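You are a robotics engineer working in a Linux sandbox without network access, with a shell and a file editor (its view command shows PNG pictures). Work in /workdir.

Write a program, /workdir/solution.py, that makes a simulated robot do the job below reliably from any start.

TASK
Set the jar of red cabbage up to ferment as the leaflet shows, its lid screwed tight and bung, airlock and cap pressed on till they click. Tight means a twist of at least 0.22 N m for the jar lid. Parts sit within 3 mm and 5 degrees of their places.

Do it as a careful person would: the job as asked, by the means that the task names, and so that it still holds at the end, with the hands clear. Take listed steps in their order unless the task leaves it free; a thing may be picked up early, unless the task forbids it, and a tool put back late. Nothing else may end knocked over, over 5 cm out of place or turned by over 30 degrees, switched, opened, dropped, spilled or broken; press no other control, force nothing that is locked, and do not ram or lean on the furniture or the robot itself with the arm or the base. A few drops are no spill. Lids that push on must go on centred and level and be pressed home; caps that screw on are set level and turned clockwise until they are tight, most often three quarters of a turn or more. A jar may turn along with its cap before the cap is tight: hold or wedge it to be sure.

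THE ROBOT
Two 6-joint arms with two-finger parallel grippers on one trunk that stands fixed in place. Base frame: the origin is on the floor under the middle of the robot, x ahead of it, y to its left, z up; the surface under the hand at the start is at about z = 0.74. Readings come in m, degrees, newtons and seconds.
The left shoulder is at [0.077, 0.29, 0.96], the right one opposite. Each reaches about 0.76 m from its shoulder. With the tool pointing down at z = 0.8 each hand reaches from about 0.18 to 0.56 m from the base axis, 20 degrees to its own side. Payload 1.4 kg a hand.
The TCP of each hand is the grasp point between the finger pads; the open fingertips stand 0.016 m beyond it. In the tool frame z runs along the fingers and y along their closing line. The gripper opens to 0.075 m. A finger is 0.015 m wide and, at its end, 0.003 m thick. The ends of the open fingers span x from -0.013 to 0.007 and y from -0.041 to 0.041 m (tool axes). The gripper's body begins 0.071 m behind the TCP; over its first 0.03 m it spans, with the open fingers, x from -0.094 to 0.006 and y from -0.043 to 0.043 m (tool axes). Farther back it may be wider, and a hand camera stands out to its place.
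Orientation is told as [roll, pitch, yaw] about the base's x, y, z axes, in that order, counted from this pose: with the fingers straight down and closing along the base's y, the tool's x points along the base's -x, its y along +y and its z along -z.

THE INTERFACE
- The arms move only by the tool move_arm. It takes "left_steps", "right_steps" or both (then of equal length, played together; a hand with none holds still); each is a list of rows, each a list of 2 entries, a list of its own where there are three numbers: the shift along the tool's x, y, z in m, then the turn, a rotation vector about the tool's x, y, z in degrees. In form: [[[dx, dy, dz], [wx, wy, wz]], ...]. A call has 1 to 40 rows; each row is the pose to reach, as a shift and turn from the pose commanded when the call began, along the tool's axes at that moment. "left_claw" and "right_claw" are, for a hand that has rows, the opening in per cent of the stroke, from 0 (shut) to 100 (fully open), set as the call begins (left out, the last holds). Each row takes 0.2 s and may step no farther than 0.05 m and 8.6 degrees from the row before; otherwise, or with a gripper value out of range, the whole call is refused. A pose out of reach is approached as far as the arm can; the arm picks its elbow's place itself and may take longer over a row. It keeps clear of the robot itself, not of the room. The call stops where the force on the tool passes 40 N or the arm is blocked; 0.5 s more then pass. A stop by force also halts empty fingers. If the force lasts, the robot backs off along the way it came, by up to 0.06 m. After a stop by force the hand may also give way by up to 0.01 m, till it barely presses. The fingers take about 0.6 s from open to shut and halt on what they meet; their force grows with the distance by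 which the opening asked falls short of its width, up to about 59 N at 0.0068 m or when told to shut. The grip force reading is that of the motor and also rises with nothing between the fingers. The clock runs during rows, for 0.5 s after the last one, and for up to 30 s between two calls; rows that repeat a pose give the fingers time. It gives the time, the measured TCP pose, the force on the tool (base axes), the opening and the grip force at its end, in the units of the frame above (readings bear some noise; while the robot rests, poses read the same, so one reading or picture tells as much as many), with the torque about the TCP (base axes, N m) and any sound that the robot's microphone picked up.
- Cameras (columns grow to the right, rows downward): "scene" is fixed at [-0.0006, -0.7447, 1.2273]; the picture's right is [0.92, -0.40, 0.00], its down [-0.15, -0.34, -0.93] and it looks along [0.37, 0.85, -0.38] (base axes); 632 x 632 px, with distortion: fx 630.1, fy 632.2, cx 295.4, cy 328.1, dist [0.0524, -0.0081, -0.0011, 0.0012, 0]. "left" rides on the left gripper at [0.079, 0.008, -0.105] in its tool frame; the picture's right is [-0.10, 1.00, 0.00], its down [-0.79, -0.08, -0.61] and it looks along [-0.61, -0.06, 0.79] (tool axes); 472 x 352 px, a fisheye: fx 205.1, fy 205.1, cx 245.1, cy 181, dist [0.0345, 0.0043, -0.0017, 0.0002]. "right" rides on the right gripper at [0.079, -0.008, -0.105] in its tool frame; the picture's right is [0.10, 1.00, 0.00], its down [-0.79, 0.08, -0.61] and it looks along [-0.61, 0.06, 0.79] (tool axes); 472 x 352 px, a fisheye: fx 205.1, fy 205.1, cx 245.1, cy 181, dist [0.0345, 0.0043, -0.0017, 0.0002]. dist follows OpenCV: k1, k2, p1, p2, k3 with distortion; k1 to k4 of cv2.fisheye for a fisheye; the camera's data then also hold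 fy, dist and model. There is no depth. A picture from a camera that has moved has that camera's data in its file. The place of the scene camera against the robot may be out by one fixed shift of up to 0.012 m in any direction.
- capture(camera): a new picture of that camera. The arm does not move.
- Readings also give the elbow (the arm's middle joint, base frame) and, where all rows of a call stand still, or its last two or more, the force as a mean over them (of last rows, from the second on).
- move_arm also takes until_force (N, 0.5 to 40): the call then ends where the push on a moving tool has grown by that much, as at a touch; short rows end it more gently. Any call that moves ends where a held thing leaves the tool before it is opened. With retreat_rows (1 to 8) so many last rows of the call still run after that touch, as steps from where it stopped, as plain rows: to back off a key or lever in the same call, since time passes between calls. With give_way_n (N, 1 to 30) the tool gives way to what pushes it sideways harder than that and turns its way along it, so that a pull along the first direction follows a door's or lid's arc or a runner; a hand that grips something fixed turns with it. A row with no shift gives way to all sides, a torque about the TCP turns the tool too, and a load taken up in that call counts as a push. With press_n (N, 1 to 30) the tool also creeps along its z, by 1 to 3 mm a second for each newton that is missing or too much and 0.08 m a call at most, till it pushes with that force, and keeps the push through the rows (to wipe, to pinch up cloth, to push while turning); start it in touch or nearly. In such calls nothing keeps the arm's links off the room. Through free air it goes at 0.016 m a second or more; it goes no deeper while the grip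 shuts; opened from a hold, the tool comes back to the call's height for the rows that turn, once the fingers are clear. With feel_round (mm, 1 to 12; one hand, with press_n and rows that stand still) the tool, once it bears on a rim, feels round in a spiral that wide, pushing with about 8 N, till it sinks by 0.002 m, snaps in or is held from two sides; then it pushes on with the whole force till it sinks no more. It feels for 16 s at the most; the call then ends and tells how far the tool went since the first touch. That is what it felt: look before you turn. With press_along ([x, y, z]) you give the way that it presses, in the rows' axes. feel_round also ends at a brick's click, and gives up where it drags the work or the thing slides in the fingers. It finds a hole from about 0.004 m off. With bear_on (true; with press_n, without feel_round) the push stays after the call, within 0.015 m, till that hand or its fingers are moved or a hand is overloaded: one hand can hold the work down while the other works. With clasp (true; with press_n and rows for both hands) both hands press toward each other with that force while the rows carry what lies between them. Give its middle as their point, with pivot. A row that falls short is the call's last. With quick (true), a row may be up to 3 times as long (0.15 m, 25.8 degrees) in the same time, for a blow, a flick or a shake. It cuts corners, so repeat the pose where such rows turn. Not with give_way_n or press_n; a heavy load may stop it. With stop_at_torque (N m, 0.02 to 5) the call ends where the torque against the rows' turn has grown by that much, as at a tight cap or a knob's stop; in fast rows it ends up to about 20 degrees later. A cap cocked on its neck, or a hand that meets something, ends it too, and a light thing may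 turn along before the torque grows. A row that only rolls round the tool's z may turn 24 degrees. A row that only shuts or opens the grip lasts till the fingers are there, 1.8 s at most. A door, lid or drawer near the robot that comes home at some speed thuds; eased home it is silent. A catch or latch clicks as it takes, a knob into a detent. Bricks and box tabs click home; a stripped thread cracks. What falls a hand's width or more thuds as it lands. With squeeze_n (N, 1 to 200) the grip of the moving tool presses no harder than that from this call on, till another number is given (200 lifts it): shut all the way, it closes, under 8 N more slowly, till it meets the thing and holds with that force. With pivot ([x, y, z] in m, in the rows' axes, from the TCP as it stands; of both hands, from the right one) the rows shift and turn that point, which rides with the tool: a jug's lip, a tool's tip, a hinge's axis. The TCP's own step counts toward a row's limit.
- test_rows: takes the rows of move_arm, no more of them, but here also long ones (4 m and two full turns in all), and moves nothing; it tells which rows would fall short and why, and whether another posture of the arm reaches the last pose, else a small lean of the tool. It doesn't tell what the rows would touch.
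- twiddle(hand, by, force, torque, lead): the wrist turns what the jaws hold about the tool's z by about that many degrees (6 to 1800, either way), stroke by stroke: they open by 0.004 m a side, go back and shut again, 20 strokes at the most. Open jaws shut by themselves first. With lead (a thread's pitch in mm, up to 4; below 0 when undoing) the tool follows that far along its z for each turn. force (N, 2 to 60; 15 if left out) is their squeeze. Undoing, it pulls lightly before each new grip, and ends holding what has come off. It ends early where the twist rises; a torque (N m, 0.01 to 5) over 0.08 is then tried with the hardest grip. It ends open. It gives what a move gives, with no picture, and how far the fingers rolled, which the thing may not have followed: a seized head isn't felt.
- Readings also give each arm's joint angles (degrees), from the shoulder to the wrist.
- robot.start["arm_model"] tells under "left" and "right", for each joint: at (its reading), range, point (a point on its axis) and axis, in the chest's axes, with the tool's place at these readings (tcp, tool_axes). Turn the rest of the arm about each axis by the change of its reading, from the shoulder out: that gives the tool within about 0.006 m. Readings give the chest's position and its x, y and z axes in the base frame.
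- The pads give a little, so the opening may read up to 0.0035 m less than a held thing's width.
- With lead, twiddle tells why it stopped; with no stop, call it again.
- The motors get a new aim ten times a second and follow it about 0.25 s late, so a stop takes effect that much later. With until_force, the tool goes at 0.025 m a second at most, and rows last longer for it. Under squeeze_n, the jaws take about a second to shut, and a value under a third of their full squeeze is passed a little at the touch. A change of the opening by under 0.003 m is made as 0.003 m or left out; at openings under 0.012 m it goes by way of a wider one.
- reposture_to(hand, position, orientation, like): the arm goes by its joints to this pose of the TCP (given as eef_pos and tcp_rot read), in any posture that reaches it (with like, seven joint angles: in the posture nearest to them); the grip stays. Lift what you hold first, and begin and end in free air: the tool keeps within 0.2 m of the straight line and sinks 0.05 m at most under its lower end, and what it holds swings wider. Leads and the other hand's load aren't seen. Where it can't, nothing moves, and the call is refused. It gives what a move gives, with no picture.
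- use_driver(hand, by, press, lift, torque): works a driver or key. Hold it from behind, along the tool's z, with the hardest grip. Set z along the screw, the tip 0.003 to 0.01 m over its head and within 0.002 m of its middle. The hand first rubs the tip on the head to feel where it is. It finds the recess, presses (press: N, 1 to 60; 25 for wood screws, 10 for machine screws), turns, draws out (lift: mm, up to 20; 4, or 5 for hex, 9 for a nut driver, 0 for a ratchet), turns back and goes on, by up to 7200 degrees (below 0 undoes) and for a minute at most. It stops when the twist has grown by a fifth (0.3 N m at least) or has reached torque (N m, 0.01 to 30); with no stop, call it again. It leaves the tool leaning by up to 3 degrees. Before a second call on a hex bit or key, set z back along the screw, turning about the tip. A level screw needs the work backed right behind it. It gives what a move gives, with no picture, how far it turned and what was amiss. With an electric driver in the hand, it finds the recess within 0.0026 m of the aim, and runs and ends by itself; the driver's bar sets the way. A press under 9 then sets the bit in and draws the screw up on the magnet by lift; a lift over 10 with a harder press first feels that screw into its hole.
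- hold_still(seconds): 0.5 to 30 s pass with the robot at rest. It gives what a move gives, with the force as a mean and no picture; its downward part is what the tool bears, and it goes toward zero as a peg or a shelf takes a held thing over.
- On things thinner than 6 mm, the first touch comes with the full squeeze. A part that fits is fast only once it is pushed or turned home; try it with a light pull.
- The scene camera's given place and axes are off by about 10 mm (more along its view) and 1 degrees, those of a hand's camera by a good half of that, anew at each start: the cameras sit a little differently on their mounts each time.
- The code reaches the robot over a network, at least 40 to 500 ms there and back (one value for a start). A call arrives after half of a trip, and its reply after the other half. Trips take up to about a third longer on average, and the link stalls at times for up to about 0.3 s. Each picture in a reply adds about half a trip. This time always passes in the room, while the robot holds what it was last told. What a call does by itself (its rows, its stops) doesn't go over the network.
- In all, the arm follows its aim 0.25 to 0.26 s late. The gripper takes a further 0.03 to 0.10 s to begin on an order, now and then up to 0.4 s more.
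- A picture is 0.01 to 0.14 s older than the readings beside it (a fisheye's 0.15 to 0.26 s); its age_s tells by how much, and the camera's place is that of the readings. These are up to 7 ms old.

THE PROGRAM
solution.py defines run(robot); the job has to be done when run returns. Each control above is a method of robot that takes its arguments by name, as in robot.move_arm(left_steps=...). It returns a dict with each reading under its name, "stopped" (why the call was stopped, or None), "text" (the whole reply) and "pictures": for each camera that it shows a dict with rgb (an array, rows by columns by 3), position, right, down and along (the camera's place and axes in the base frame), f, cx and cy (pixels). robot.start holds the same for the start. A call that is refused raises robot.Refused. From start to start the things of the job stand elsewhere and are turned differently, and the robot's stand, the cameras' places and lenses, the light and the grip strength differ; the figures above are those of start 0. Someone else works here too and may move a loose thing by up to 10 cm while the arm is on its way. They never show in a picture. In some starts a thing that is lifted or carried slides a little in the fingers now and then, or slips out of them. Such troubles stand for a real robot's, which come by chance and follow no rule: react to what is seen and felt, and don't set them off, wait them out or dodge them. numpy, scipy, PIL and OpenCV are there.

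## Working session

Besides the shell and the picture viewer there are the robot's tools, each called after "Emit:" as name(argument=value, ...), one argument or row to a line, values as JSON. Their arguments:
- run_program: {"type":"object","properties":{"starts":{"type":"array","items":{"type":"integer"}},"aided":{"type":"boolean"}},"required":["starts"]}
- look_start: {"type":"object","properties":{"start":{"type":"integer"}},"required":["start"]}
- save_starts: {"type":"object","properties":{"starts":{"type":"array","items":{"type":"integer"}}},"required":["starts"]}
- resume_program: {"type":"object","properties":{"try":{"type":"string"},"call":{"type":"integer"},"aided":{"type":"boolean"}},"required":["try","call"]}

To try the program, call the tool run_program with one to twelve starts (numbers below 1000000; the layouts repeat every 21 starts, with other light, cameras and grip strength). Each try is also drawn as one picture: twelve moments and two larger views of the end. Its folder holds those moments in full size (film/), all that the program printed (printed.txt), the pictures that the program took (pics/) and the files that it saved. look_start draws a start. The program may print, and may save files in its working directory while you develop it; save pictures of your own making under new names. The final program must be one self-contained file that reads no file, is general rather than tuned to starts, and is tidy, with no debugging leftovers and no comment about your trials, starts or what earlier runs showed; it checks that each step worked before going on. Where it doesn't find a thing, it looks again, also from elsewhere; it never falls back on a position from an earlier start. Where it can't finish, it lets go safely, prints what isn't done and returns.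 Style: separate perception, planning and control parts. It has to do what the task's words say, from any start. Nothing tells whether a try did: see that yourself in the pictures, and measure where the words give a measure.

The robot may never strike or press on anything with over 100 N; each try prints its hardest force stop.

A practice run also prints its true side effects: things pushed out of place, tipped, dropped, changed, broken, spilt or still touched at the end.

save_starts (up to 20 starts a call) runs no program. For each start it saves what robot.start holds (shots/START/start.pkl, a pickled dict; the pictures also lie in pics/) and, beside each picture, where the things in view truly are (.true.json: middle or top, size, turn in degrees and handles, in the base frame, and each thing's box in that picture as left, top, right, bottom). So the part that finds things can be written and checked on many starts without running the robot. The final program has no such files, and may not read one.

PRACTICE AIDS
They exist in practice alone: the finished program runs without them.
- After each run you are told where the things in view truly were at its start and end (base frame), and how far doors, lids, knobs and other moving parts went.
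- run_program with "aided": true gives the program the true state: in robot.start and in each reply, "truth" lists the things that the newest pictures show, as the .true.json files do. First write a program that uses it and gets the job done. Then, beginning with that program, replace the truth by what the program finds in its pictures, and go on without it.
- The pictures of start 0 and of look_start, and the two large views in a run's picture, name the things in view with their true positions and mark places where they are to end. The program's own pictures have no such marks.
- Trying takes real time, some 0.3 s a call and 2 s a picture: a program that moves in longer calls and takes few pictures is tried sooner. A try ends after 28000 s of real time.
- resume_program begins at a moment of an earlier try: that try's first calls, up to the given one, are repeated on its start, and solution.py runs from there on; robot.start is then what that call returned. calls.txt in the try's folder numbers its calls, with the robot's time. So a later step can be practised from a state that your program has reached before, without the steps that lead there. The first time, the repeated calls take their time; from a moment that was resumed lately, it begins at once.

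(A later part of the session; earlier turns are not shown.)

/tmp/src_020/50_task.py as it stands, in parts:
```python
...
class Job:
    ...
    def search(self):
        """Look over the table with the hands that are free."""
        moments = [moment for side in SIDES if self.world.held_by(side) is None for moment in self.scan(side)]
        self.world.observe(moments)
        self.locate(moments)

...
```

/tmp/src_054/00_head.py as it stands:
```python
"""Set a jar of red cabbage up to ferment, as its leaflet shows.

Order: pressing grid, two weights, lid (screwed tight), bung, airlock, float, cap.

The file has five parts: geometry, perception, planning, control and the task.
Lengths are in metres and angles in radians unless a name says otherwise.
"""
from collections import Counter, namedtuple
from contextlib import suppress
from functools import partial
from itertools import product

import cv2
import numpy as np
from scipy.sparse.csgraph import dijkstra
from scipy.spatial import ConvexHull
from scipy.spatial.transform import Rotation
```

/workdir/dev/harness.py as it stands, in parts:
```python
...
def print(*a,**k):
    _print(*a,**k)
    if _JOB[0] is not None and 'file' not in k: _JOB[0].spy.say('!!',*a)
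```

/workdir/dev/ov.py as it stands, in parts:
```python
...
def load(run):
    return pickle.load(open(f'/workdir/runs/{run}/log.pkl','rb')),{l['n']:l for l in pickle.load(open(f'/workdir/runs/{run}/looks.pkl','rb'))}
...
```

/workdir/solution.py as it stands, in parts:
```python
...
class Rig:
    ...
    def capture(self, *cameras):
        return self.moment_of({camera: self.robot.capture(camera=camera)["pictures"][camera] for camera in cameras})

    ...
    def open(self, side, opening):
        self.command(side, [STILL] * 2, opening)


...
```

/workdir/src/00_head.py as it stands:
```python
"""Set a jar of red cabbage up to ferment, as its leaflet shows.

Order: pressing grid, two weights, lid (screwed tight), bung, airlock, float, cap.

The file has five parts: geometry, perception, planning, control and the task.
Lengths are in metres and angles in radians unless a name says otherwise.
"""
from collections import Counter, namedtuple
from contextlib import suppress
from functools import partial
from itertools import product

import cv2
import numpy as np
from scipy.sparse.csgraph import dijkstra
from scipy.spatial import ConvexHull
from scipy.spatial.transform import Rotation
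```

View /workdir/runs/054_start2766/film.png

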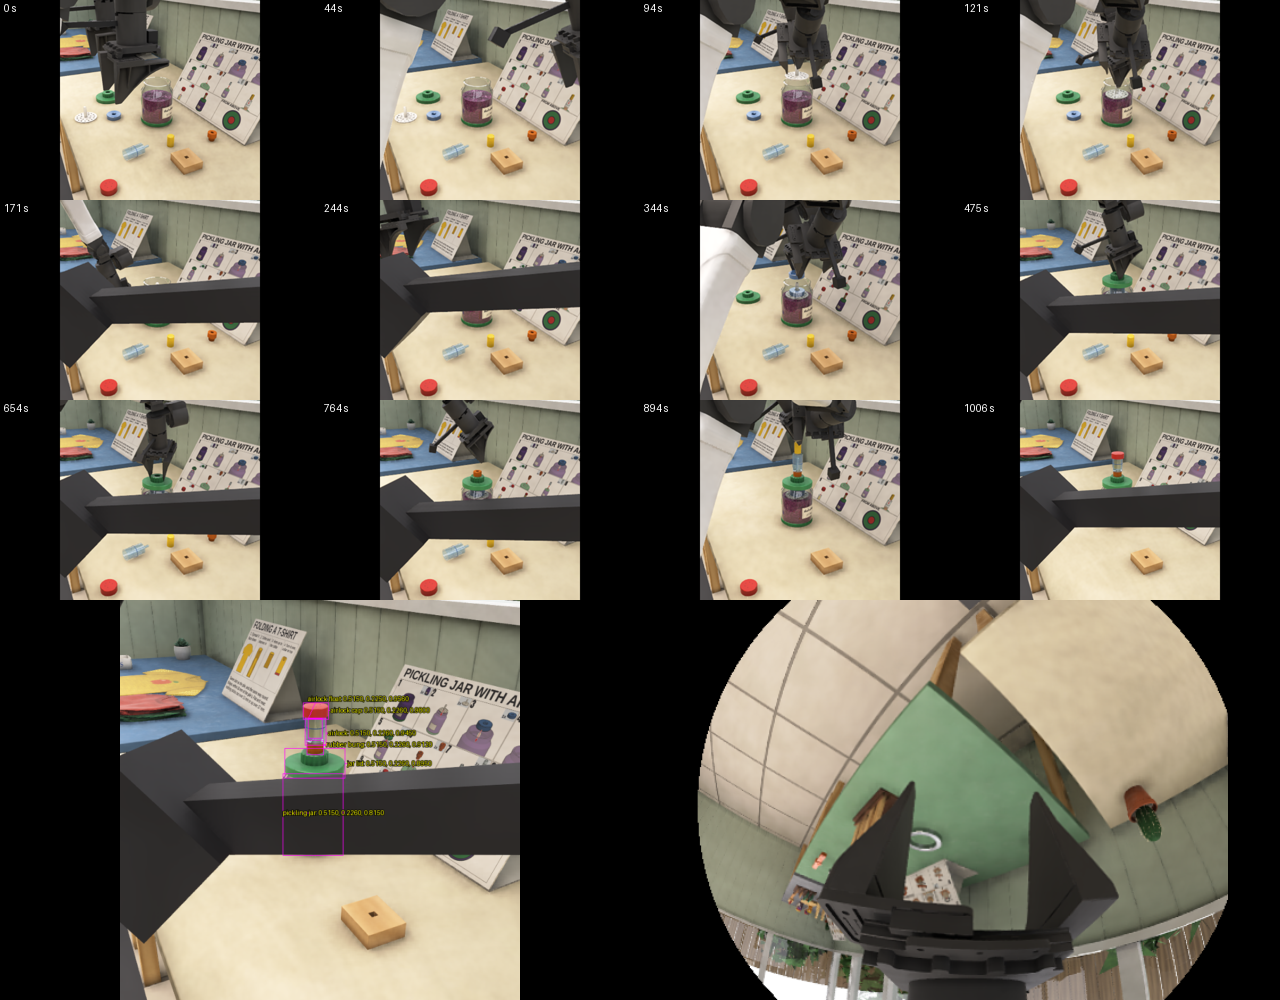

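View /workdir/runs/054_start2722/film.png

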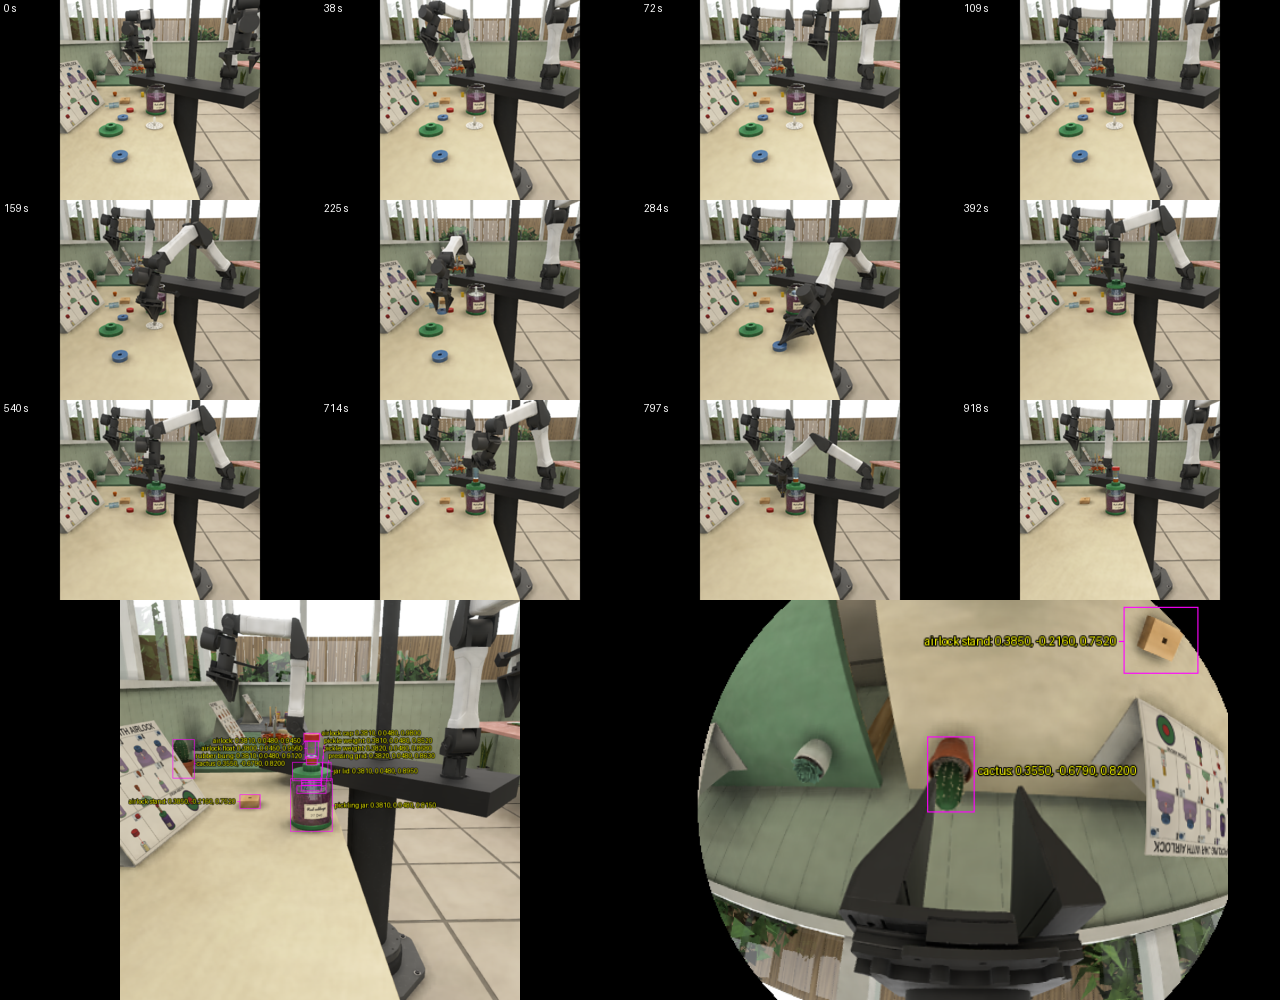

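```bash
cd /workdir; tail -22 runs/054_start2766/calls.txt | cut -c1-150; echo; sed -n '525,600p' runs/054_start2722/calls.txt | cut -c1-110; grep -n '"float"\|"airlock"\|sunk float' src/10_geometry.py src/20_vision.py src/30_planning.py src/00_head.py
```

```text
558 969.6 s move_arm
559 970.0 s capture
560 970.4 s capture
561 972.2 s move_arm
562 973.7 s move_arm
563 975.1 s move_arm
564 976.5 s move_arm
565 977.9 s move_arm
566 979.3 s move_arm
567 980.8 s move_arm
568 982.1 s move_arm
569 983.6 s move_arm
570 985.0 s move_arm
571 986.4 s move_arm
572 987.8 s move_arm
573 989.4 s move_arm
574 991.9 s move_arm
575 993.9 s move_arm
576 994.2 s capture
577 994.7 s capture
578 999.5 s move_arm
579 1006.1 s move_arm

525 827.8 s move_arm
526 829.0 s move_arm
527 830.2 s move_arm
528 831.4 s move_arm
529 831.5 s capture
530 831.6 s capture
531 833.1 s move_arm
532 834.3 s move_arm
533 835.5 s move_arm
534 835.6 s capture
535 835.8 s capture
536 837.3 s move_arm
537 838.5 s move_arm
538 839.6 s move_arm
539 840.8 s move_arm
540 840.9 s capture
541 841.0 s capture
542 842.5 s move_arm
543 843.7 s move_arm
544 844.9 s move_arm
545 845.0 s capture
546 845.1 s capture
547 846.4 s move_arm
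548 848.2 s move_arm
549 848.3 s capture
550 848.4 s capture
551 853.9 s move_arm
552 857.7 s move_arm
553 857.8 s capture
554 859.6 s move_arm
555 859.7 s capture
556 861.2 s move_arm
557 863.6 s move_arm
558 865.4 s move_arm
559 865.5 s capture
560 869.3 s move_arm
561 869.4 s capture
562 871.4 s move_arm
563 875.8 s move_arm
564 875.9 s capture
565 876.0 s capture
566 878.0 s move_arm
567 879.2 s move_arm
568 880.4 s move_arm
569 881.6 s move_arm
570 881.7 s capture
571 881.8 s capture
572 883.3 s move_arm
573 884.5 s move_arm
574 885.7 s move_arm
575 886.8 s move_arm
576 886.9 s capture
577 887.0 s capture
578 888.9 s move_arm
579 889.0 s capture
580 889.1 s capture
581 890.6 s move_arm
582 891.8 s move_arm
583 893.0 s move_arm
584 894.2 s move_arm
585 895.4 s move_arm
586 896.5 s move_arm
587 897.7 s move_arm
588 898.9 s move_arm
589 900.1 s move_arm
590 901.3 s move_arm
591 902.7 s move_arm
592 904.7 s move_arm
593 906.5 s move_arm
594 906.5 s capture
595 906.7 s capture
596 911.4 s move_arm
597 917.5 s move_arm
src/10_geometry.py:34:    "airlock": [(0.004, 0.0, 0.025), (0.017, 0.025, 0.0805)],
src/10_geometry.py:35:    "float": [(0.011, 0.0, 0.036)],
src/10_geometry.py:36:    "sunk float": [(0.011, 0.0, 0.036)],
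src/20_vision.py:9:    "airlock": (-120, 28, 0.07, 0.45), "float": (80, 12, 0.28, 9), "cap": (26, 14, 0.33, 9),
src/20_vision.py:10:    "stand": (62, 14, 0.11, 0.33), "paper": (-100, 40, 0.03, 0.13), "sunk float": (112, 32, 0.04, 0.25),
src/20_vision.py:13:OPAQUE = ("grid", "weight", "lid", "bung", "float", "cap")
src/20_vision.py:180:    if kind == "airlock":
src/20_vision.py:188:    if kind == "sunk float":
src/20_vision.py:327:    if kind in ("grid", "airlock", "cabbage"):
src/20_vision.py:329:    if kind in ("grid", "airlock", "stand"):
src/20_vision.py:341:        poses = [lying(kind, place, yaw) for yaw in (0, 1.6)] if toppled or kind == "airlock" else [standing(place)]
src/20_vision.py:353:    return {"airlock": 0.017, "grid": 0.004, "cabbage": 0.055}.get(kind, height_of(kind) / 2)
src/30_planning.py:29:    "airlock": Grip(0.055, 0.034, 25), "float": Grip(0.035, 0.022, 15),
src/30_planning.py:35:PINCHES = {"bung": (0.024, 0.028), "airlock": (0.009, 0.008), "float": (0.028, 0.022), "cap": (0.011, 0.042)}
```

```bash
cd /workdir; cat > dev/probe.py <<'E'
def run(robot):
    for cam in ("scene", "left", "right"):
        r = robot.capture(camera=cam)
        print(cam, [(t["name"], t["centre"], t.get("tilt")) for t in r.get("truth", []) if "centre" in t and "leaf" not in t["name"]])
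E
cp dev/probe.py solution.py
```

```text
(no output)
```

Emit:
resume_program(
  try="054_start2766",
  call=577,
  aided=true,
)

```text
start 2766: the program ran to its end; ended at 996 s after 3 calls; force stops 0; side effects: none; picture: runs/055_start2766/film.png
truly, at the start (base frame, m): pickling jar middle [0.515, 0.226, 0.815], turned 26.0 degrees; pressing grid middle [0.287, 0.354, 0.763], turned 179.0 degrees; pickle weight middle [0.381, 0.312, 0.748], turned 147.0 degrees; pickle weight middle [0.569, 0.409, 0.748], turned 168.0 degrees; airlock float middle [0.48, 0.066, 0.758], turned 93.0 degrees; jar lid middle [0.412, 0.48, 0.756], turned 64.0 degrees; rubber bung middle [0.613, 0.034, 0.755], turned -33.0 degrees; airlock middle [0.369, 0.066, 0.757], turned -171.0 degrees; airlock cap middle [0.254, -0.028, 0.748], turned 178.0 degrees; airlock stand middle [0.475, -0.03, 0.752], turned -90.0 degrees
truly, at the end (base frame, m): pickling jar middle [0.515, 0.226, 0.815], turned 25.0 degrees; pressing grid middle [0.515, 0.225, 0.863], turned 108.0 degrees; pickle weight middle [0.515, 0.224, 0.852], turned 157.0 degrees; pickle weight middle [0.516, 0.225, 0.868], turned 140.0 degrees; airlock float middle [0.515, 0.225, 0.956], turned 113.0 degrees; jar lid middle [0.515, 0.226, 0.895], turned 26.0 degrees; rubber bung middle [0.515, 0.226, 0.912], turned -13.0 degrees; airlock middle [0.515, 0.226, 0.945], turned -124.0 degrees; airlock cap middle [0.515, 0.226, 0.98], turned -111.0 degrees; leaflet middle [0.768, 0.178, 0.873], turned -87.0 degrees; airlock stand middle [0.475, -0.03, 0.752], turned -90.0 degrees
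scene [('pickling jar', [0.515, 0.226, 0.815], 0), ('pressing grid', [0.515, 0.225, 0.863], 0), ('pickle weight', [0.515, 0.224, 0.852], 0), ('pickle weight', [0.516, 0.225, 0.868], 0), ('airlock float', [0.515, 0.225, 0.956], 0), ('jar lid', [0.515, 0.226, 0.895], 0), ('rubber bung', [0.515, 0.226, 0.912], 0), ('airlock', [0.515, 0.226, 0.945], 0), ('airlock cap', [0.515, 0.226, 0.98], 0), ('airlock stand', [0.475, -0.03, 0.752], 0)]
left [('pickling jar', [0.515, 0.226, 0.815], 0), ('pressing grid', [0.515, 0.225, 0.863], 0), ('pickle weight', [0.515, 0.224, 0.852], 0), ('pickle weight', [0.516, 0.225, 0.868], 0), ('airlock float', [0.515, 0.225, 0.956], 0), ('jar lid', [0.515, 0.226, 0.895], 0), ('rubber bung', [0.515, 0.226, 0.912], 0), ('airlock', [0.515, 0.226, 0.945], 0), ('airlock cap', [0.515, 0.226, 0.98], 0), ('airlock stand', [0.475, -0.03, 0.752], 0)]
right [('pickling jar', [0.515, 0.226, 0.815], 0), ('pressing grid', [0.515, 0.225, 0.863], 0), ('pickle weight', [0.515, 0.224, 0.852], 0), ('pickle weight', [0.516, 0.225, 0.868], 0), ('airlock float', [0.515, 0.225, 0.956], 0), ('jar lid', [0.515, 0.226, 0.895], 0), ('rubber bung', [0.515, 0.226, 0.912], 0), ('airlock', [0.515, 0.226, 0.945], 0), ('airlock cap', [0.515, 0.226, 0.98], 0), ('airlock stand', [0.475, -0.03, 0.752], 0)]
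```

Emit:
resume_program(
  try="054_start2722",
  call=546,
  aided=true,
)

```text
start 2722: the program ran to its end; ended at 846 s after 3 calls; force stops 0; side effects: pj float is still touched; picture: runs/056_start2722/film.png
truly, at the start (base frame, m): pickling jar middle [0.38, 0.05, 0.815], turned 150.0 degrees; pressing grid middle [0.521, 0.168, 0.763], turned -156.0 degrees; pickle weight middle [0.785, 0.253, 0.748], turned 175.0 degrees; pickle weight middle [0.568, -0.007, 0.748], turned -146.0 degrees; airlock float middle [0.221, -0.223, 0.758], turned 164.0 degrees; jar lid middle [0.69, 0.066, 0.756], turned 172.0 degrees; rubber bung middle [0.342, -0.384, 0.755], turned -138.0 degrees; airlock middle [0.509, -0.184, 0.757], turned 152.0 degrees; airlock cap middle [0.472, -0.064, 0.748], turned 143.0 degrees; airlock stand middle [0.385, -0.216, 0.752], turned -135.0 degrees
truly, at the end (base frame, m): pickling jar middle [0.381, 0.048, 0.815], turned 147.0 degrees; pressing grid middle [0.382, 0.048, 0.863], turned -174.0 degrees; pickle weight middle [0.382, 0.048, 0.868], turned 130.0 degrees; pickle weight middle [0.381, 0.048, 0.852], turned -129.0 degrees; airlock float middle [0.381, 0.047, 0.986], turned -106.0 degrees; jar lid middle [0.381, 0.048, 0.895], turned 149.0 degrees; rubber bung middle [0.381, 0.048, 0.912], turned -67.0 degrees; airlock middle [0.381, 0.048, 0.945], turned 76.0 degrees; airlock cap middle [0.472, -0.064, 0.748], turned 143.0 degrees; airlock stand middle [0.385, -0.216, 0.752], turned -135.0 degrees
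scene [('pickling jar', [0.381, 0.048, 0.815], 0), ('pressing grid', [0.382, 0.048, 0.863], 0), ('pickle weight', [0.382, 0.048, 0.868], 0), ('pickle weight', [0.381, 0.048, 0.852], 0), ('airlock float', [0.381, 0.047, 0.986], 1), ('jar lid', [0.381, 0.048, 0.895], 0), ('rubber bung', [0.381, 0.048, 0.912], 0), ('airlock', [0.381, 0.048, 0.945], 0), ('airlock cap', [0.472, -0.064, 0.748], 0), ('airlock stand', [0.385, -0.216, 0.752], 0)]
left [('pickling jar', [0.381, 0.048, 0.815], 0), ('pressing grid', [0.382, 0.048, 0.863], 0), ('pickle weight', [0.382, 0.048, 0.868], 0), ('pickle weight', [0.381, 0.048, 0.852], 0), ('airlock float', [0.381, 0.047, 0.986], 1), ('jar lid', [0.381, 0.048, 0.895], 0), ('rubber bung', [0.381, 0.048, 0.912], 0), ('airlock', [0.381, 0.048, 0.945], 0), ('airlock cap', [0.472, -0.064, 0.748], 0), ('airlock stand', [0.385, -0.216, 0.752], 0)]
right [('pickling jar', [0.381, 0.048, 0.815], 0), ('pressing grid', [0.382, 0.048, 0.863], 0), ('pickle weight', [0.382, 0.048, 0.868], 0), ('pickle weight', [0.381, 0.048, 0.852], 0), ('airlock float', [0.381, 0.047, 0.986], 1), ('jar lid', [0.381, 0.048, 0.895], 0), ('rubber bung', [0.381, 0.048, 0.912], 0), ('airlock', [0.381, 0.048, 0.945], 0), ('airlock cap', [0.472, -0.064, 0.748], 0), ('airlock stand', [0.385, -0.216, 0.752], 0)]
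```

```bash
cd /workdir; cp /tmp/final_054.py solution.py; sed -n 165,215p src/20_vision.py; sed -n 20,50p src/10_geometry.py; sed -n 15,60p src/30_planning.py
```

```text
    return np.pad((slopes[:, 1:-1] >= slopes[:, 2:]) & (slopes[:, 1:-1] >= slopes[:, :-2]), ((0, 0), (1, 1)))


def best_edges(points, pixels, normals, offsets, slopes, merits):
    """The best peak of slope on each search line that has one; merits weigh the places."""
    scores = slopes * merits * peaks_of(slopes) * (1 - 0.5 * np.abs(offsets) / offsets[-1])
    best, near = scores.argmax(1).clip(3, len(offsets) - 4), np.arange(-3, 4)
    peak = np.take_along_axis(slopes, best[:, None] + near, 1)
    peak = np.maximum(peak - 0.6 * peak[:, 3:4], 0)
    offset, found = offsets[best] + 0.5 * (peak @ near) / (peak.sum(1) + 1e-9), scores.max(1) > 0
    return Edges(points[found], (pixels + normals * offset[:, None])[found], normals[found])


def edge_profiles(view, kind, lines, colours):
    """Along each line of pixels, a value that rises where a thing ends, and which pixels are the thing's."""
    if kind == "airlock":
        warmth = np.log((colours[..., 0] + 0.01) / (colours[..., 2] + 0.01))
        step = warmth - np.median(warmth[:, -4:], 1, keepdims=True)
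        return 0.4 * np.clip(step, -0.45, 0.1), (step < -0.2) & (warmth < -0.25)
    if kind == "cabbage":
        red, blue = (np.log((colours[..., channel] + 0.01) / (colours[..., 1] + 0.01)) for channel in (0, 2))
        return -0.3 * np.tanh((red - 0.2) / 0.1), (red > 0.2) & (blue > -0.05)
    own = view.sample(view.mask(kind), lines) > 0.5
    if kind == "sunk float":
        return 0.4 * np.log((colours[..., 2] + 0.01) / (colours[..., 1] + 0.01)), own
    if kind == "grid" or not own.any():
        return -0.6 * colours[..., 2], own
    deep = own[:, :-4] & own[:, 4:]
    tint = unit(np.median(unit(colours[:, :-4][deep] if deep.any() else colours[own]), 0))
    return np.linalg.norm(colours - (colours @ tint)[..., None] * tint, axis=2), own


class EdgeSearch:
    """Search lines across the silhouette of a thing expected at pose T in the camera; screens may hide some.

    counts tells how many lines are in sight, and on how many the thing's own colour ends.
    By contrast, an opaque thing is also measured where a sheen or a like background hides its colour.
    """

    def __init__(self, view, kind, T, reach, screens=(), by_contrast=False):
        points, pixels, normals = outline(view, SHAPES[kind], T)
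        shown = (view.sample(view.light, pixels + 3 * normals) > 0.05) & (view.sample(view.hand, pixels) < 0.5)
        distances = length(carry(T, points))
        for shape, other, behind in screens:
            rays = view.rays_of(pixels[shown] + normals[shown]) @ other[:3, :3]
            shown[shown] = ray_depths(shape, inverse(other)[:3, 3], rays) > distances[shown] + behind
        self.expected = Edges(points[shown], pixels[shown], normals[shown])
        self.offsets, lines = search_lines(pixels[shown], normals[shown], reach)
        colours = view.sample(view.linear, lines)
        profiles, own = edge_profiles(view, kind, lines, colours)
        free = (view.sample(view.robot, lines) < 0.3) & (view.sample(view.light, lines) > 0.1)
WRIST_TO_TCP = np.array([-0.044, 0.0, -0.1664])
LINK_WEIGHTS = 9.8 * np.array([1.4, 1.0, 0.45, 1.1])
FINGERS_DOWN = np.diag([-1.0, 1.0, -1.0])
STROKE = 0.075
PARKED = {side: np.array([50 * MIRROR[side], -5, 90, 80, 0, 0]) * DEG for side in SIDES}

# Each round thing as it shows in a picture: a stack of cylinders (radius, bottom, top) over its origin.
SHAPES = {
    "jar": [(0.0565, 0.002, 0.011)],
    "cabbage": [(0.052, 0.011, 0.100)],
    "grid": [(0.040, 0.004, 0.0045), (0.0055, 0.0045, 0.043), (0.003, 0.043, 0.046)],
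    "weight": [(0.0265, 0.0005, 0.016)],
    "lid": [(0.0518, 0.0, 0.0142), (0.023, 0.0142, 0.033)],
    "bung": [(0.009, 0.0, 0.014), (0.014, 0.014, 0.030)],
    "airlock": [(0.004, 0.0, 0.025), (0.017, 0.025, 0.0805)],
    "float": [(0.011, 0.0, 0.036)],
    "sunk float": [(0.011, 0.0, 0.036)],
    "cap": [(0.0207, 0.0, 0.016)],
    "stand": [(0.037, 0.0, 0.024)],
}


def axis_rotation(axis, angle):
    """Rotation about a coordinate axis. Like most helpers here it also takes arrays of its values."""
    i, j = (axis + 1) % 3, (axis + 2) % 3
    R = np.zeros(np.shape(angle) + (3, 3))
    R[..., axis, axis] = 1
    R[..., i, i] = R[..., j, j] = np.cos(angle)
    R[..., j, i], R[..., i, j] = np.sin(angle), -np.sin(angle)
    return R

LINK_RADII = MM * np.array([50, 50, 55, 55, 50, 50, 50, 50, 45, 45])

BEAM = (np.array([-0.10, -0.485, 0.83]), np.array([0.17, 0.485, 0.91]))
NECK_RADIUS, JAR_HEIGHT = 0.043, 0.15
WIDE_BERTH, NARROW_BERTH = 0.02, 0.008

# The point of the tool that is put on a thing's axis, and the end of the shut fingers.
GRASP_POINT, FINGERTIP = np.array([0.001, 0.0, 0.008]), np.array([0.001, 0.0, 0.016])

# How a thing is gripped: height of the grasp, width there, squeeze (N).
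Grip = namedtuple("Grip", "height width squeeze")
GRIPS = {
    "grid": Grip(0.036, 0.011, 25), "weight": Grip(0.0135, 0.054, 30),
    "lid": Grip(0.029, 0.046, 40), "bung": Grip(0.0275, 0.028, 25),
    "airlock": Grip(0.055, 0.034, 25), "float": Grip(0.035, 0.022, 15),
    "cap": Grip(0.0135, 0.042, 20),
}
RELEASE_PLAY, KNOB_OPENING = 0.003, 0.062

# How a thing is tugged. Some are pinched: at a height on the axis, where they have a width.
PINCHES = {"bung": (0.024, 0.028), "airlock": (0.009, 0.008), "float": (0.028, 0.022), "cap": (0.011, 0.042)}
# On others the shut fingers bear down, with a corner in the hole or their flat side on the stem:
# how far their end then lies beyond the axis, and how far the hand is best rolled.
HOOKS = {"weight": (0.003, 55 * DEG), "lid": (0.003, 55 * DEG), "grid": (0.012, 90 * DEG)}
HOOK_GAP = 0.005

HEADINGS = np.arange(-180, 180, 10) * DEG
TILTS = np.arange(-140, 141, 5) * DEG
ROLLS = np.array([0, -10, 10, -18, 18, -24, 24, -28, 28, -32, 32]) * DEG
TILT_STRAINS = 0.25 * np.minimum(np.abs(TILTS), 1.2) ** 2
RELAY_STRAIN, RELAY_COST = 1.4, 0.6

Pick = namedtuple("Pick", "side hand relay")
Tug = namedtuple("Tug", "side hand opening twist")
Stroke = namedtuple("Stroke", "side tilt first last")


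def open_width(kind, T):
    return GRIPS[kind].width + 2 * (0.005 if is_lying(T) else 0.008)


def hand_on(kind, heading, tilt):
    """Pose of the tool, in a thing's own axes, that grips it with this heading and tilt."""
    R = hand_rotation(heading, tilt)
    return pose(R, UP * GRIPS[kind].height - R @ GRASP_POINT)
```

```bash
cd /workdir; cmp solution.py runs/054_start2766/solution.py && echo same; grep -h -i "torque\|twist\|tight" runs/053_start2414/trace.txt | tail -5 | cut -c1-220; grep -c -i "click" runs/053_*/trace.txt
```

```text
same
runs/053_start2304/trace.txt:0
runs/053_start2326/trace.txt:0
runs/053_start2348/trace.txt:0
runs/053_start2370/trace.txt:0
runs/053_start2392/trace.txt:0
runs/053_start2414/trace.txt:0
runs/053_start2436/trace.txt:0
runs/053_start2458/trace.txt:0
runs/053_start2480/trace.txt:0
runs/053_start2502/trace.txt:0
runs/053_start2524/trace.txt:0
runs/053_start2546/trace.txt:0
```

Emit:
run_program(
  starts=[2832,2854,2876,2898,2920,2942,2964,2986,3008,3030,3052,3074],
)

```text
start 2832: the program ran to its end; ended at 883 s after 597 calls; force stops 0; side effects: none; picture: runs/057_start2832/film.png
truly, at the start (base frame, m): pickling jar middle [0.502, 0.114, 0.815], turned -101.0 degrees; pressing grid middle [0.582, 0.401, 0.763], turned 177.0 degrees; pickle weight middle [0.486, 0.344, 0.748], turned 108.0 degrees; pickle weight middle [0.314, 0.362, 0.748], turned 2.0 degrees; airlock float middle [0.425, -0.122, 0.758], turned 170.0 degrees; jar lid middle [0.382, 0.463, 0.756], turned -92.0 degrees; rubber bung middle [0.624, 0.033, 0.755], turned -44.0 degrees; airlock middle [0.48, -0.198, 0.757], turned 146.0 degrees; airlock cap middle [0.441, -0.027, 0.748], turned 42.0 degrees; airlock stand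 middle [0.525, -0.08, 0.752], turned -90.0 degrees
truly, at the end (base frame, m): pickling jar middle [0.501, 0.115, 0.815], turned -102.0 degrees; pressing grid middle [0.5, 0.115, 0.863], turned 147.0 degrees; pickle weight middle [0.5, 0.114, 0.852], turned 76.0 degrees; pickle weight middle [0.501, 0.114, 0.868], turned -48.0 degrees; airlock float middle [0.501, 0.114, 0.956], turned -160.0 degrees; jar lid middle [0.501, 0.115, 0.895], turned -143.0 degrees; rubber bung middle [0.501, 0.115, 0.912], turned -72.0 degrees; airlock middle [0.501, 0.115, 0.945], turned -139.0 degrees; airlock cap middle [0.501, 0.115, 0.98], turned 54.0 degrees
Fitting the grid: the grid isn't where it was.

start 2854: the program ran to its end; ended at 874 s after 567 calls; force stops 0; side effects: none; picture: runs/057_start2854/film.png
truly, at the start (base frame, m): pickling jar middle [0.508, 0.087, 0.815], turned -97.0 degrees; pressing grid middle [0.417, 0.279, 0.763], turned 68.0 degrees; pickle weight middle [0.541, 0.284, 0.748], turned 121.0 degrees; pickle weight middle [0.636, 0.434, 0.748], turned 112.0 degrees; airlock float middle [0.415, -0.219, 0.758], turned 127.0 degrees; jar lid middle [0.408, 0.499, 0.756], turned -10.0 degrees; rubber bung middle [0.349, 0.151, 0.755], turned 17.0 degrees; airlock middle [0.375, -0.139, 0.757], turned 113.0 degrees; airlock cap middle [0.48, -0.036, 0.748], turned -131.0 degrees; airlock stand middle [0.525, -0.13, 0.752], turned -90.0 degrees
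truly, at the end (base frame, m): pickling jar middle [0.508, 0.086, 0.815], turned -99.0 degrees; pressing grid middle [0.507, 0.086, 0.863], turned 40.0 degrees; pickle weight middle [0.508, 0.086, 0.868], turned 94.0 degrees; pickle weight middle [0.507, 0.087, 0.852], turned 75.0 degrees; airlock float middle [0.507, 0.086, 0.956], turned 152.0 degrees; jar lid middle [0.508, 0.086, 0.895], turned -67.0 degrees; rubber bung middle [0.508, 0.086, 0.912], turned 21.0 degrees; airlock middle [0.508, 0.086, 0.945], turned -142.0 degrees; airlock cap middle [0.508, 0.086, 0.98], turned -147.0 degrees
Fitting the float: the float isn't where it was.

start 2876: the program ran to its end; ended at 830 s after 481 calls; force stops 0; side effects: none; picture: runs/057_start2876/film.png
truly, at the start (base frame, m): pickling jar middle [0.391, 0.002, 0.815], turned 71.0 degrees; pressing grid middle [0.493, 0.173, 0.763], turned 122.0 degrees; pickle weight middle [0.212, 0.096, 0.748], turned -161.0 degrees; pickle weight middle [0.196, 0.227, 0.748], turned -180.0 degrees; airlock float middle [0.604, -0.12, 0.758], turned 93.0 degrees; jar lid middle [0.147, 0.514, 0.756], turned -136.0 degrees; rubber bung middle [0.388, 0.193, 0.755], turned 102.0 degrees; airlock middle [0.497, -0.106, 0.757], turned -51.0 degrees; airlock cap middle [0.551, 0.099, 0.748], turned 0.0 degrees; leaflet middle [0.542, 0.405, 0.873], turned -56.0 degrees; airlock stand middle [0.56, -0.016, 0.752], turned -50.0 degrees
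truly, at the end (base frame, m): pickling jar middle [0.391, 0.003, 0.815], turned 69.0 degrees; pressing grid middle [0.391, 0.003, 0.863], turned 101.0 degrees; pickle weight middle [0.391, 0.003, 0.868], turned 73.0 degrees; pickle weight middle [0.391, 0.003, 0.852], turned 75.0 degrees; airlock float middle [0.391, 0.003, 0.956], turned 117.0 degrees; jar lid middle [0.391, 0.003, 0.895], turned -26.0 degrees; rubber bung middle [0.391, 0.003, 0.912], turned 83.0 degrees; airlock middle [0.391, 0.003, 0.945], turned 23.0 degrees; airlock cap middle [0.391, 0.003, 0.98], turned -15.0 degrees; leaflet middle [0.542, 0.405, 0.873], turned -56.0 degrees

start 2898: the program ran to its end; ended at 906 s after 635 calls; force stops 0; side effects: none; picture: runs/057_start2898/film.png
truly, at the start (base frame, m): pickling jar middle [0.513, 0.074, 0.815], turned 56.0 degrees; pressing grid middle [0.319, 0.179, 0.763], turned -15.0 degrees; pickle weight middle [0.341, 0.293, 0.748], turned 13.0 degrees; pickle weight middle [0.535, 0.238, 0.748], turned 48.0 degrees; airlock float middle [0.246, 0.07, 0.758], turned -41.0 degrees; jar lid middle [0.524, 0.382, 0.756], turned 165.0 degrees; rubber bung middle [0.426, -0.287, 0.755], turned -81.0 degrees; airlock middle [0.37, 0.044, 0.757], turned -75.0 degrees; airlock cap middle [0.349, -0.17, 0.748], turned -6.0 degrees; airlock stand middle [0.475, -0.08, 0.752], turned -90.0 degrees
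truly, at the end (base frame, m): pickling jar middle [0.511, 0.072, 0.815], turned 56.0 degrees; pressing grid middle [0.51, 0.072, 0.863], turned -19.0 degrees; pickle weight middle [0.51, 0.073, 0.852], turned -15.0 degrees; pickle weight middle [0.51, 0.072, 0.868], turned 35.0 degrees; airlock float middle [0.51, 0.071, 0.956], turned 15.0 degrees; jar lid middle [0.511, 0.072, 0.895], turned 133.0 degrees; rubber bung middle [0.511, 0.072, 0.912], turned -38.0 degrees; airlock middle [0.511, 0.072, 0.945], turned 154.0 degrees; airlock cap middle [0.511, 0.072, 0.98], turned 25.0 degrees
Fitting the grid: the grid isn't where it was.

start 2920: the program ran to its end; ended at 1101 s after 595 calls; force stops 0; side effects: none; picture: runs/057_start2920/film.png
truly, at the start (base frame, m): pickling jar middle [0.519, 0.081, 0.815], turned 148.0 degrees; pressing grid middle [0.459, -0.084, 0.763], turned -57.0 degrees; pickle weight middle [0.677, -0.022, 0.748], turned 45.0 degrees; pickle weight middle [0.564, 0.232, 0.748], turned -61.0 degrees; airlock float middle [0.51, -0.193, 0.758], turned 45.0 degrees; jar lid middle [0.729, 0.321, 0.756], turned -73.0 degrees; rubber bung middle [0.274, -0.047, 0.755], turned 47.0 degrees; airlock middle [0.464, -0.254, 0.757], turned -158.0 degrees; airlock cap middle [0.285, -0.234, 0.748], turned -170.0 degrees; airlock stand middle [0.385, -0.216, 0.752], turned -135.0 degrees; leaflet middle [0.665, -0.274, 0.873], turned -136.0 degrees
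truly, at the end (base frame, m): pickling jar middle [0.519, 0.081, 0.815], turned 148.0 degrees; pressing grid middle [0.519, 0.081, 0.863], turned -42.0 degrees; pickle weight middle [0.518, 0.08, 0.852], turned 64.0 degrees; pickle weight middle [0.519, 0.081, 0.868], turned -65.0 degrees; airlock float middle [0.517, 0.082, 0.956], turned 70.0 degrees; jar lid middle [0.519, 0.081, 0.895], turned -99.0 degrees; rubber bung middle [0.519, 0.081, 0.912], turned 92.0 degrees; airlock middle [0.519, 0.081, 0.945], turned 153.0 degrees; airlock cap middle [0.519, 0.081, 0.98], turned -130.0 degrees; cactus middle [0.355, -0.679, 0.82], turned 179.0 degrees; airlock stand middle [0.385, -0.216, 0.752], turned -135.0 degrees
Fitting the weight 2: the weight 2 isn't where it was.

start 2942: the program ran to its end; ended at 788 s after 563 calls; force stops 0; side effects: none; picture: runs/057_start2942/film.png
truly, at the start (base frame, m): pickling jar middle [0.576, 0.021, 0.815], turned 118.0 degrees; pressing grid middle [0.401, 0.294, 0.763], turned 165.0 degrees; pickle weight middle [0.414, -0.046, 0.748], turned -150.0 degrees; pickle weight middle [0.529, 0.333, 0.748], turned 67.0 degrees; airlock float middle [0.422, -0.165, 0.758], turned 132.0 degrees; jar lid middle [0.421, 0.54, 0.756], turned -12.0 degrees; rubber bung middle [0.316, -0.176, 0.755], turned -66.0 degrees; airlock middle [0.512, 0.225, 0.757], turned 66.0 degrees; airlock cap middle [0.382, -0.287, 0.748], turned 167.0 degrees; airlock stand middle [0.525, -0.13, 0.752], turned -90.0 degrees
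truly, at the end (base frame, m): pickling jar middle [0.575, 0.022, 0.815], turned 117.0 degrees; pressing grid middle [0.575, 0.021, 0.863], turned 135.0 degrees; pickle weight middle [0.575, 0.021, 0.852], turned -131.0 degrees; pickle weight middle [0.575, 0.021, 0.868], turned 46.0 degrees; airlock float middle [0.574, 0.021, 0.956], turned 152.0 degrees; jar lid middle [0.575, 0.022, 0.895], turned -73.0 degrees; rubber bung middle [0.575, 0.022, 0.912], turned -38.0 degrees; airlock middle [0.575, 0.022, 0.945], turned 150.0 degrees; airlock cap middle [0.575, 0.022, 0.98], turned -162.0 degrees

start 2964: the program ran to its end; ended at 871 s after 567 calls; force stops 0; side effects: none; picture: runs/057_start2964/film.png
truly, at the start (base frame, m): pickling jar middle [0.618, 0.075, 0.815], turned -15.0 degrees; pressing grid middle [0.358, 0.093, 0.763], turned 58.0 degrees; pickle weight middle [0.444, 0.023, 0.748], turned 36.0 degrees; pickle weight middle [0.478, 0.196, 0.748], turned -151.0 degrees; airlock float middle [0.212, -0.263, 0.758], turned -147.0 degrees; jar lid middle [0.58, 0.297, 0.756], turned 28.0 degrees; rubber bung middle [0.5, -0.072, 0.755], turned -124.0 degrees; airlock middle [0.48, -0.275, 0.757], turned -25.0 degrees; airlock cap middle [0.342, -0.22, 0.748], turned -119.0 degrees; airlock stand middle [0.385, -0.145, 0.752], turned -135.0 degrees
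truly, at the end (base frame, m): pickling jar middle [0.618, 0.075, 0.815], turned -16.0 degrees; pressing grid middle [0.617, 0.075, 0.863], turned 72.0 degrees; pickle weight middle [0.617, 0.075, 0.868], turned 49.0 degrees; pickle weight middle [0.618, 0.074, 0.852], turned -158.0 degrees; airlock float middle [0.617, 0.074, 0.956], turned -52.0 degrees; jar lid middle [0.618, 0.075, 0.895], turned 1.0 degrees; rubber bung middle [0.618, 0.075, 0.912], turned -108.0 degrees; airlock middle [0.618, 0.075, 0.945], turned -150.0 degrees; airlock cap middle [0.618, 0.075, 0.98], turned -124.0 degrees; cactus middle [0.355, -0.609, 0.82], turned 179.0 degrees

start 2986: the program ran to its end; ended at 1083 s after 623 calls; force stops 0; side effects: none; picture: runs/057_start2986/film.png
truly, at the start (base frame, m): pickling jar middle [0.597, 0.005, 0.815], turned -107.0 degrees; pressing grid middle [0.647, 0.186, 0.763], turned 78.0 degrees; pickle weight middle [0.406, -0.041, 0.748], turned -121.0 degrees; pickle weight middle [0.53, 0.291, 0.748], turned -138.0 degrees; airlock float middle [0.49, -0.25, 0.758], turned -178.0 degrees; jar lid middle [0.396, 0.342, 0.756], turned -19.0 degrees; rubber bung middle [0.522, -0.127, 0.755], turned 59.0 degrees; airlock middle [0.584, -0.394, 0.757], turned -68.0 degrees; airlock cap middle [0.372, -0.315, 0.748], turned -153.0 degrees; airlock stand middle [0.575, -0.23, 0.752], turned -90.0 degrees
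truly, at the end (base frame, m): pickling jar middle [0.593, 0.004, 0.815], turned -114.0 degrees; pressing grid middle [0.593, 0.004, 0.863], turned 52.0 degrees; pickle weight middle [0.592, 0.003, 0.852], turned -139.0 degrees; pickle weight middle [0.592, 0.004, 0.868], turned 157.0 degrees; airlock float middle [0.591, 0.004, 0.956], turned -147.0 degrees; jar lid middle [0.593, 0.004, 0.895], turned -54.0 degrees; rubber bung middle [0.593, 0.004, 0.912], turned 71.0 degrees; airlock middle [0.593, 0.004, 0.945], turned -159.0 degrees; airlock cap middle [0.593, 0.004, 0.98], turned -94.0 degrees

start 3008: the program ran to its end; ended at 818 s after 561 calls; force stops 0; side effects: none; picture: runs/057_start3008/film.png
truly, at the start (base frame, m): pickling jar middle [0.554, 0.067, 0.815], turned -150.0 degrees; pressing grid middle [0.43, 0.221, 0.763], turned -107.0 degrees; pickle weight middle [0.578, 0.206, 0.748], turned -27.0 degrees; pickle weight middle [0.395, 0.098, 0.748], turned -40.0 degrees; airlock float middle [0.456, -0.154, 0.758], turned -88.0 degrees; jar lid middle [0.526, 0.43, 0.756], turned -150.0 degrees; rubber bung middle [0.481, -0.315, 0.755], turned 139.0 degrees; airlock middle [0.629, -0.088, 0.757], turned -40.0 degrees; airlock cap middle [0.422, -0.018, 0.748], turned -106.0 degrees; airlock stand middle [0.575, -0.13, 0.752], turned -90.0 degrees
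truly, at the end (base frame, m): pickling jar middle [0.553, 0.066, 0.815], turned -150.0 degrees; pressing grid middle [0.553, 0.066, 0.863], turned -123.0 degrees; pickle weight middle [0.553, 0.067, 0.868], turned -42.0 degrees; pickle weight middle [0.554, 0.065, 0.852], turned -35.0 degrees; airlock float middle [0.553, 0.066, 0.956], turned -73.0 degrees; jar lid middle [0.553, 0.066, 0.895], turned 168.0 degrees; rubber bung middle [0.553, 0.066, 0.912], turned 177.0 degrees; airlock middle [0.553, 0.066, 0.945], turned -153.0 degrees; airlock cap middle [0.553, 0.066, 0.98], turned -91.0 degrees

start 3030: the program ran to its end; ended at 871 s after 540 calls; force stops 0; side effects: none; picture: runs/057_start3030/film.png
truly, at the start (base frame, m): pickling jar middle [0.518, -0.192, 0.815], turned -92.0 degrees; pressing grid middle [0.649, 0.401, 0.763], turned 160.0 degrees; pickle weight middle [0.45, 0.094, 0.748], turned -146.0 degrees; pickle weight middle [0.54, 0.199, 0.748], turned -46.0 degrees; airlock float middle [0.63, 0.004, 0.758], turned -166.0 degrees; jar lid middle [0.499, 0.345, 0.756], turned -67.0 degrees; rubber bung middle [0.421, -0.329, 0.755], turned 20.0 degrees; airlock middle [0.454, -0.044, 0.757], turned 110.0 degrees; airlock cap middle [0.53, -0.008, 0.748], turned 152.0 degrees; airlock stand middle [0.625, -0.18, 0.752], turned -90.0 degrees
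truly, at the end (base frame, m): pickling jar middle [0.517, -0.194, 0.815], turned -95.0 degrees; pressing grid middle [0.516, -0.194, 0.863], turned 127.0 degrees; pickle weight middle [0.515, -0.194, 0.852], turned -180.0 degrees; pickle weight middle [0.517, -0.193, 0.868], turned -120.0 degrees; airlock float middle [0.517, -0.193, 0.956], turned 175.0 degrees; jar lid middle [0.517, -0.194, 0.895], turned -120.0 degrees; rubber bung middle [0.517, -0.194, 0.912], turned 35.0 degrees; airlock middle [0.517, -0.194, 0.945], turned -169.0 degrees; airlock cap middle [0.517, -0.194, 0.98], turned 132.0 degrees
Fitting the weight 2: the weight 2 can't be fitted as it was held.

start 3052: the program ran to its end; ended at 956 s after 557 calls; force stops 0; side effects: none; picture: runs/057_start3052/film.png
truly, at the start (base frame, m): pickling jar middle [0.569, 0.168, 0.815], turned 167.0 degrees; pressing grid middle [0.422, 0.224, 0.763], turned -47.0 degrees; pickle weight middle [0.518, 0.475, 0.748], turned 120.0 degrees; pickle weight middle [0.547, 0.368, 0.748], turned -157.0 degrees; airlock float middle [0.546, 0.009, 0.758], turned 175.0 degrees; jar lid middle [0.387, 0.069, 0.756], turned -12.0 degrees; rubber bung middle [0.336, -0.188, 0.755], turned 115.0 degrees; airlock middle [0.427, -0.212, 0.757], turned 23.0 degrees; airlock cap middle [0.416, -0.046, 0.748], turned 72.0 degrees; airlock stand middle [0.525, -0.18, 0.752], turned -90.0 degrees
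truly, at the end (base frame, m): pickling jar middle [0.569, 0.168, 0.815], turned 166.0 degrees; pressing grid middle [0.568, 0.168, 0.863], turned -52.0 degrees; pickle weight middle [0.567, 0.168, 0.852], turned 85.0 degrees; pickle weight middle [0.569, 0.168, 0.868], turned 178.0 degrees; airlock float middle [0.57, 0.167, 0.956], turned -172.0 degrees; jar lid middle [0.569, 0.168, 0.895], turned -10.0 degrees; rubber bung middle [0.569, 0.168, 0.912], turned 159.0 degrees; airlock middle [0.569, 0.168, 0.945], turned -135.0 degrees; airlock cap middle [0.569, 0.168, 0.98], turned 98.0 degrees

start 3074: the program ran to its end; ended at 865 s after 563 calls; force stops 0; side effects: none; picture: runs/057_start3074/film.png
truly, at the start (base frame, m): pickling jar middle [0.4, -0.207, 0.815], turned 106.0 degrees; pressing grid middle [0.565, 0.166, 0.763], turned 7.0 degrees; pickle weight middle [0.411, 0.196, 0.748], turned -34.0 degrees; pickle weight middle [0.588, 0.38, 0.748], turned 12.0 degrees; airlock float middle [0.321, 0.007, 0.758], turned -163.0 degrees; jar lid middle [0.417, 0.398, 0.756], turned 60.0 degrees; rubber bung middle [0.461, 0.118, 0.755], turned 127.0 degrees; airlock middle [0.389, -0.011, 0.757], turned -84.0 degrees; airlock cap middle [0.555, -0.268, 0.748], turned -93.0 degrees; airlock stand middle [0.525, -0.18, 0.752], turned -90.0 degrees
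truly, at the end (base frame, m): pickling jar middle [0.4, -0.207, 0.815], turned 104.0 degrees; pressing grid middle [0.401, -0.207, 0.863], turned -12.0 degrees; pickle weight middle [0.402, -0.206, 0.852], turned -71.0 degrees; pickle weight middle [0.401, -0.206, 0.868], turned -84.0 degrees; airlock float middle [0.399, -0.207, 0.956], turned 163.0 degrees; jar lid middle [0.4, -0.207, 0.895], turned -7.0 degrees; rubber bung middle [0.4, -0.207, 0.912], turned 101.0 degrees; airlock middle [0.4, -0.207, 0.945], turned 124.0 degrees; airlock cap middle [0.4, -0.207, 0.98], turned -103.0 degrees
```

```bash
cd /workdir; cmp solution.py runs/057_start3074/solution.py && echo same; python3 - <<'E'
import glob,pickle,re,numpy as np
for d in sorted(glob.glob('/workdir/runs/053_*')):
    cp={m[1]:int(m[2]) for m in re.finditer(r'== checkpoint (\w+) (\d+)',open(d+'/trace.txt').read())}
    log=pickle.load(open(d+'/log.pkl','rb'))
    tq=max(max(r.get('left_ft_torque',[0,0,0])[2],r.get('right_ft_torque',[0,0,0])[2]) for n,kw,r in log[cp['lid']-25:cp['lid']])
    def clicks(a,b): return sum(bool(re.search('click|snap',r.get('text',''),re.I)) for n,kw,r in log[cp[a]:cp[b]])
    print(d[-4:],'lid torque',tq,'clicks bung/airlock/cap',clicks('lid','bung'),clicks('bung','airlock'),clicks('float','cap'))
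E
grep -n -i "start [0-9]\|trial\|debug\|TODO\|earlier run" solution.py; head -20 solution.py
```

```text
same
2304 lid torque 0.4 clicks bung/airlock/cap 1 1 1
2326 lid torque 0.43 clicks bung/airlock/cap 1 1 1
2348 lid torque 0.57 clicks bung/airlock/cap 1 1 1
2370 lid torque 0.68 clicks bung/airlock/cap 1 1 1
2392 lid torque 0.62 clicks bung/airlock/cap 1 1 1
2414 lid torque 0.42 clicks bung/airlock/cap 1 1 1
2436 lid torque 0.5 clicks bung/airlock/cap 1 1 1
2458 lid torque 0.43 clicks bung/airlock/cap 1 1 1
2480 lid torque 0.45 clicks bung/airlock/cap 1 1 1
2502 lid torque 0.58 clicks bung/airlock/cap 1 1 1
2524 lid torque 0.53 clicks bung/airlock/cap 1 1 1
2546 lid torque 0.59 clicks bung/airlock/cap 1 1 1
"""Set a jar of red cabbage up to ferment, as its leaflet shows.

Order: pressing grid, two weights, lid (screwed tight), bung, airlock, float, cap.

The file has five parts: geometry, perception, planning, control and the task.
Lengths are in metres and angles in radians unless a name says otherwise.
"""
from collections import Counter, namedtuple
from contextlib import suppress
from functools import partial
from itertools import product

import cv2
import numpy as np
from scipy.sparse.csgraph import dijkstra
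from scipy.spatial import ConvexHull
from scipy.spatial.transform import Rotation

# =============================================================================
# Geometry: poses, the arms and the things of the job
```

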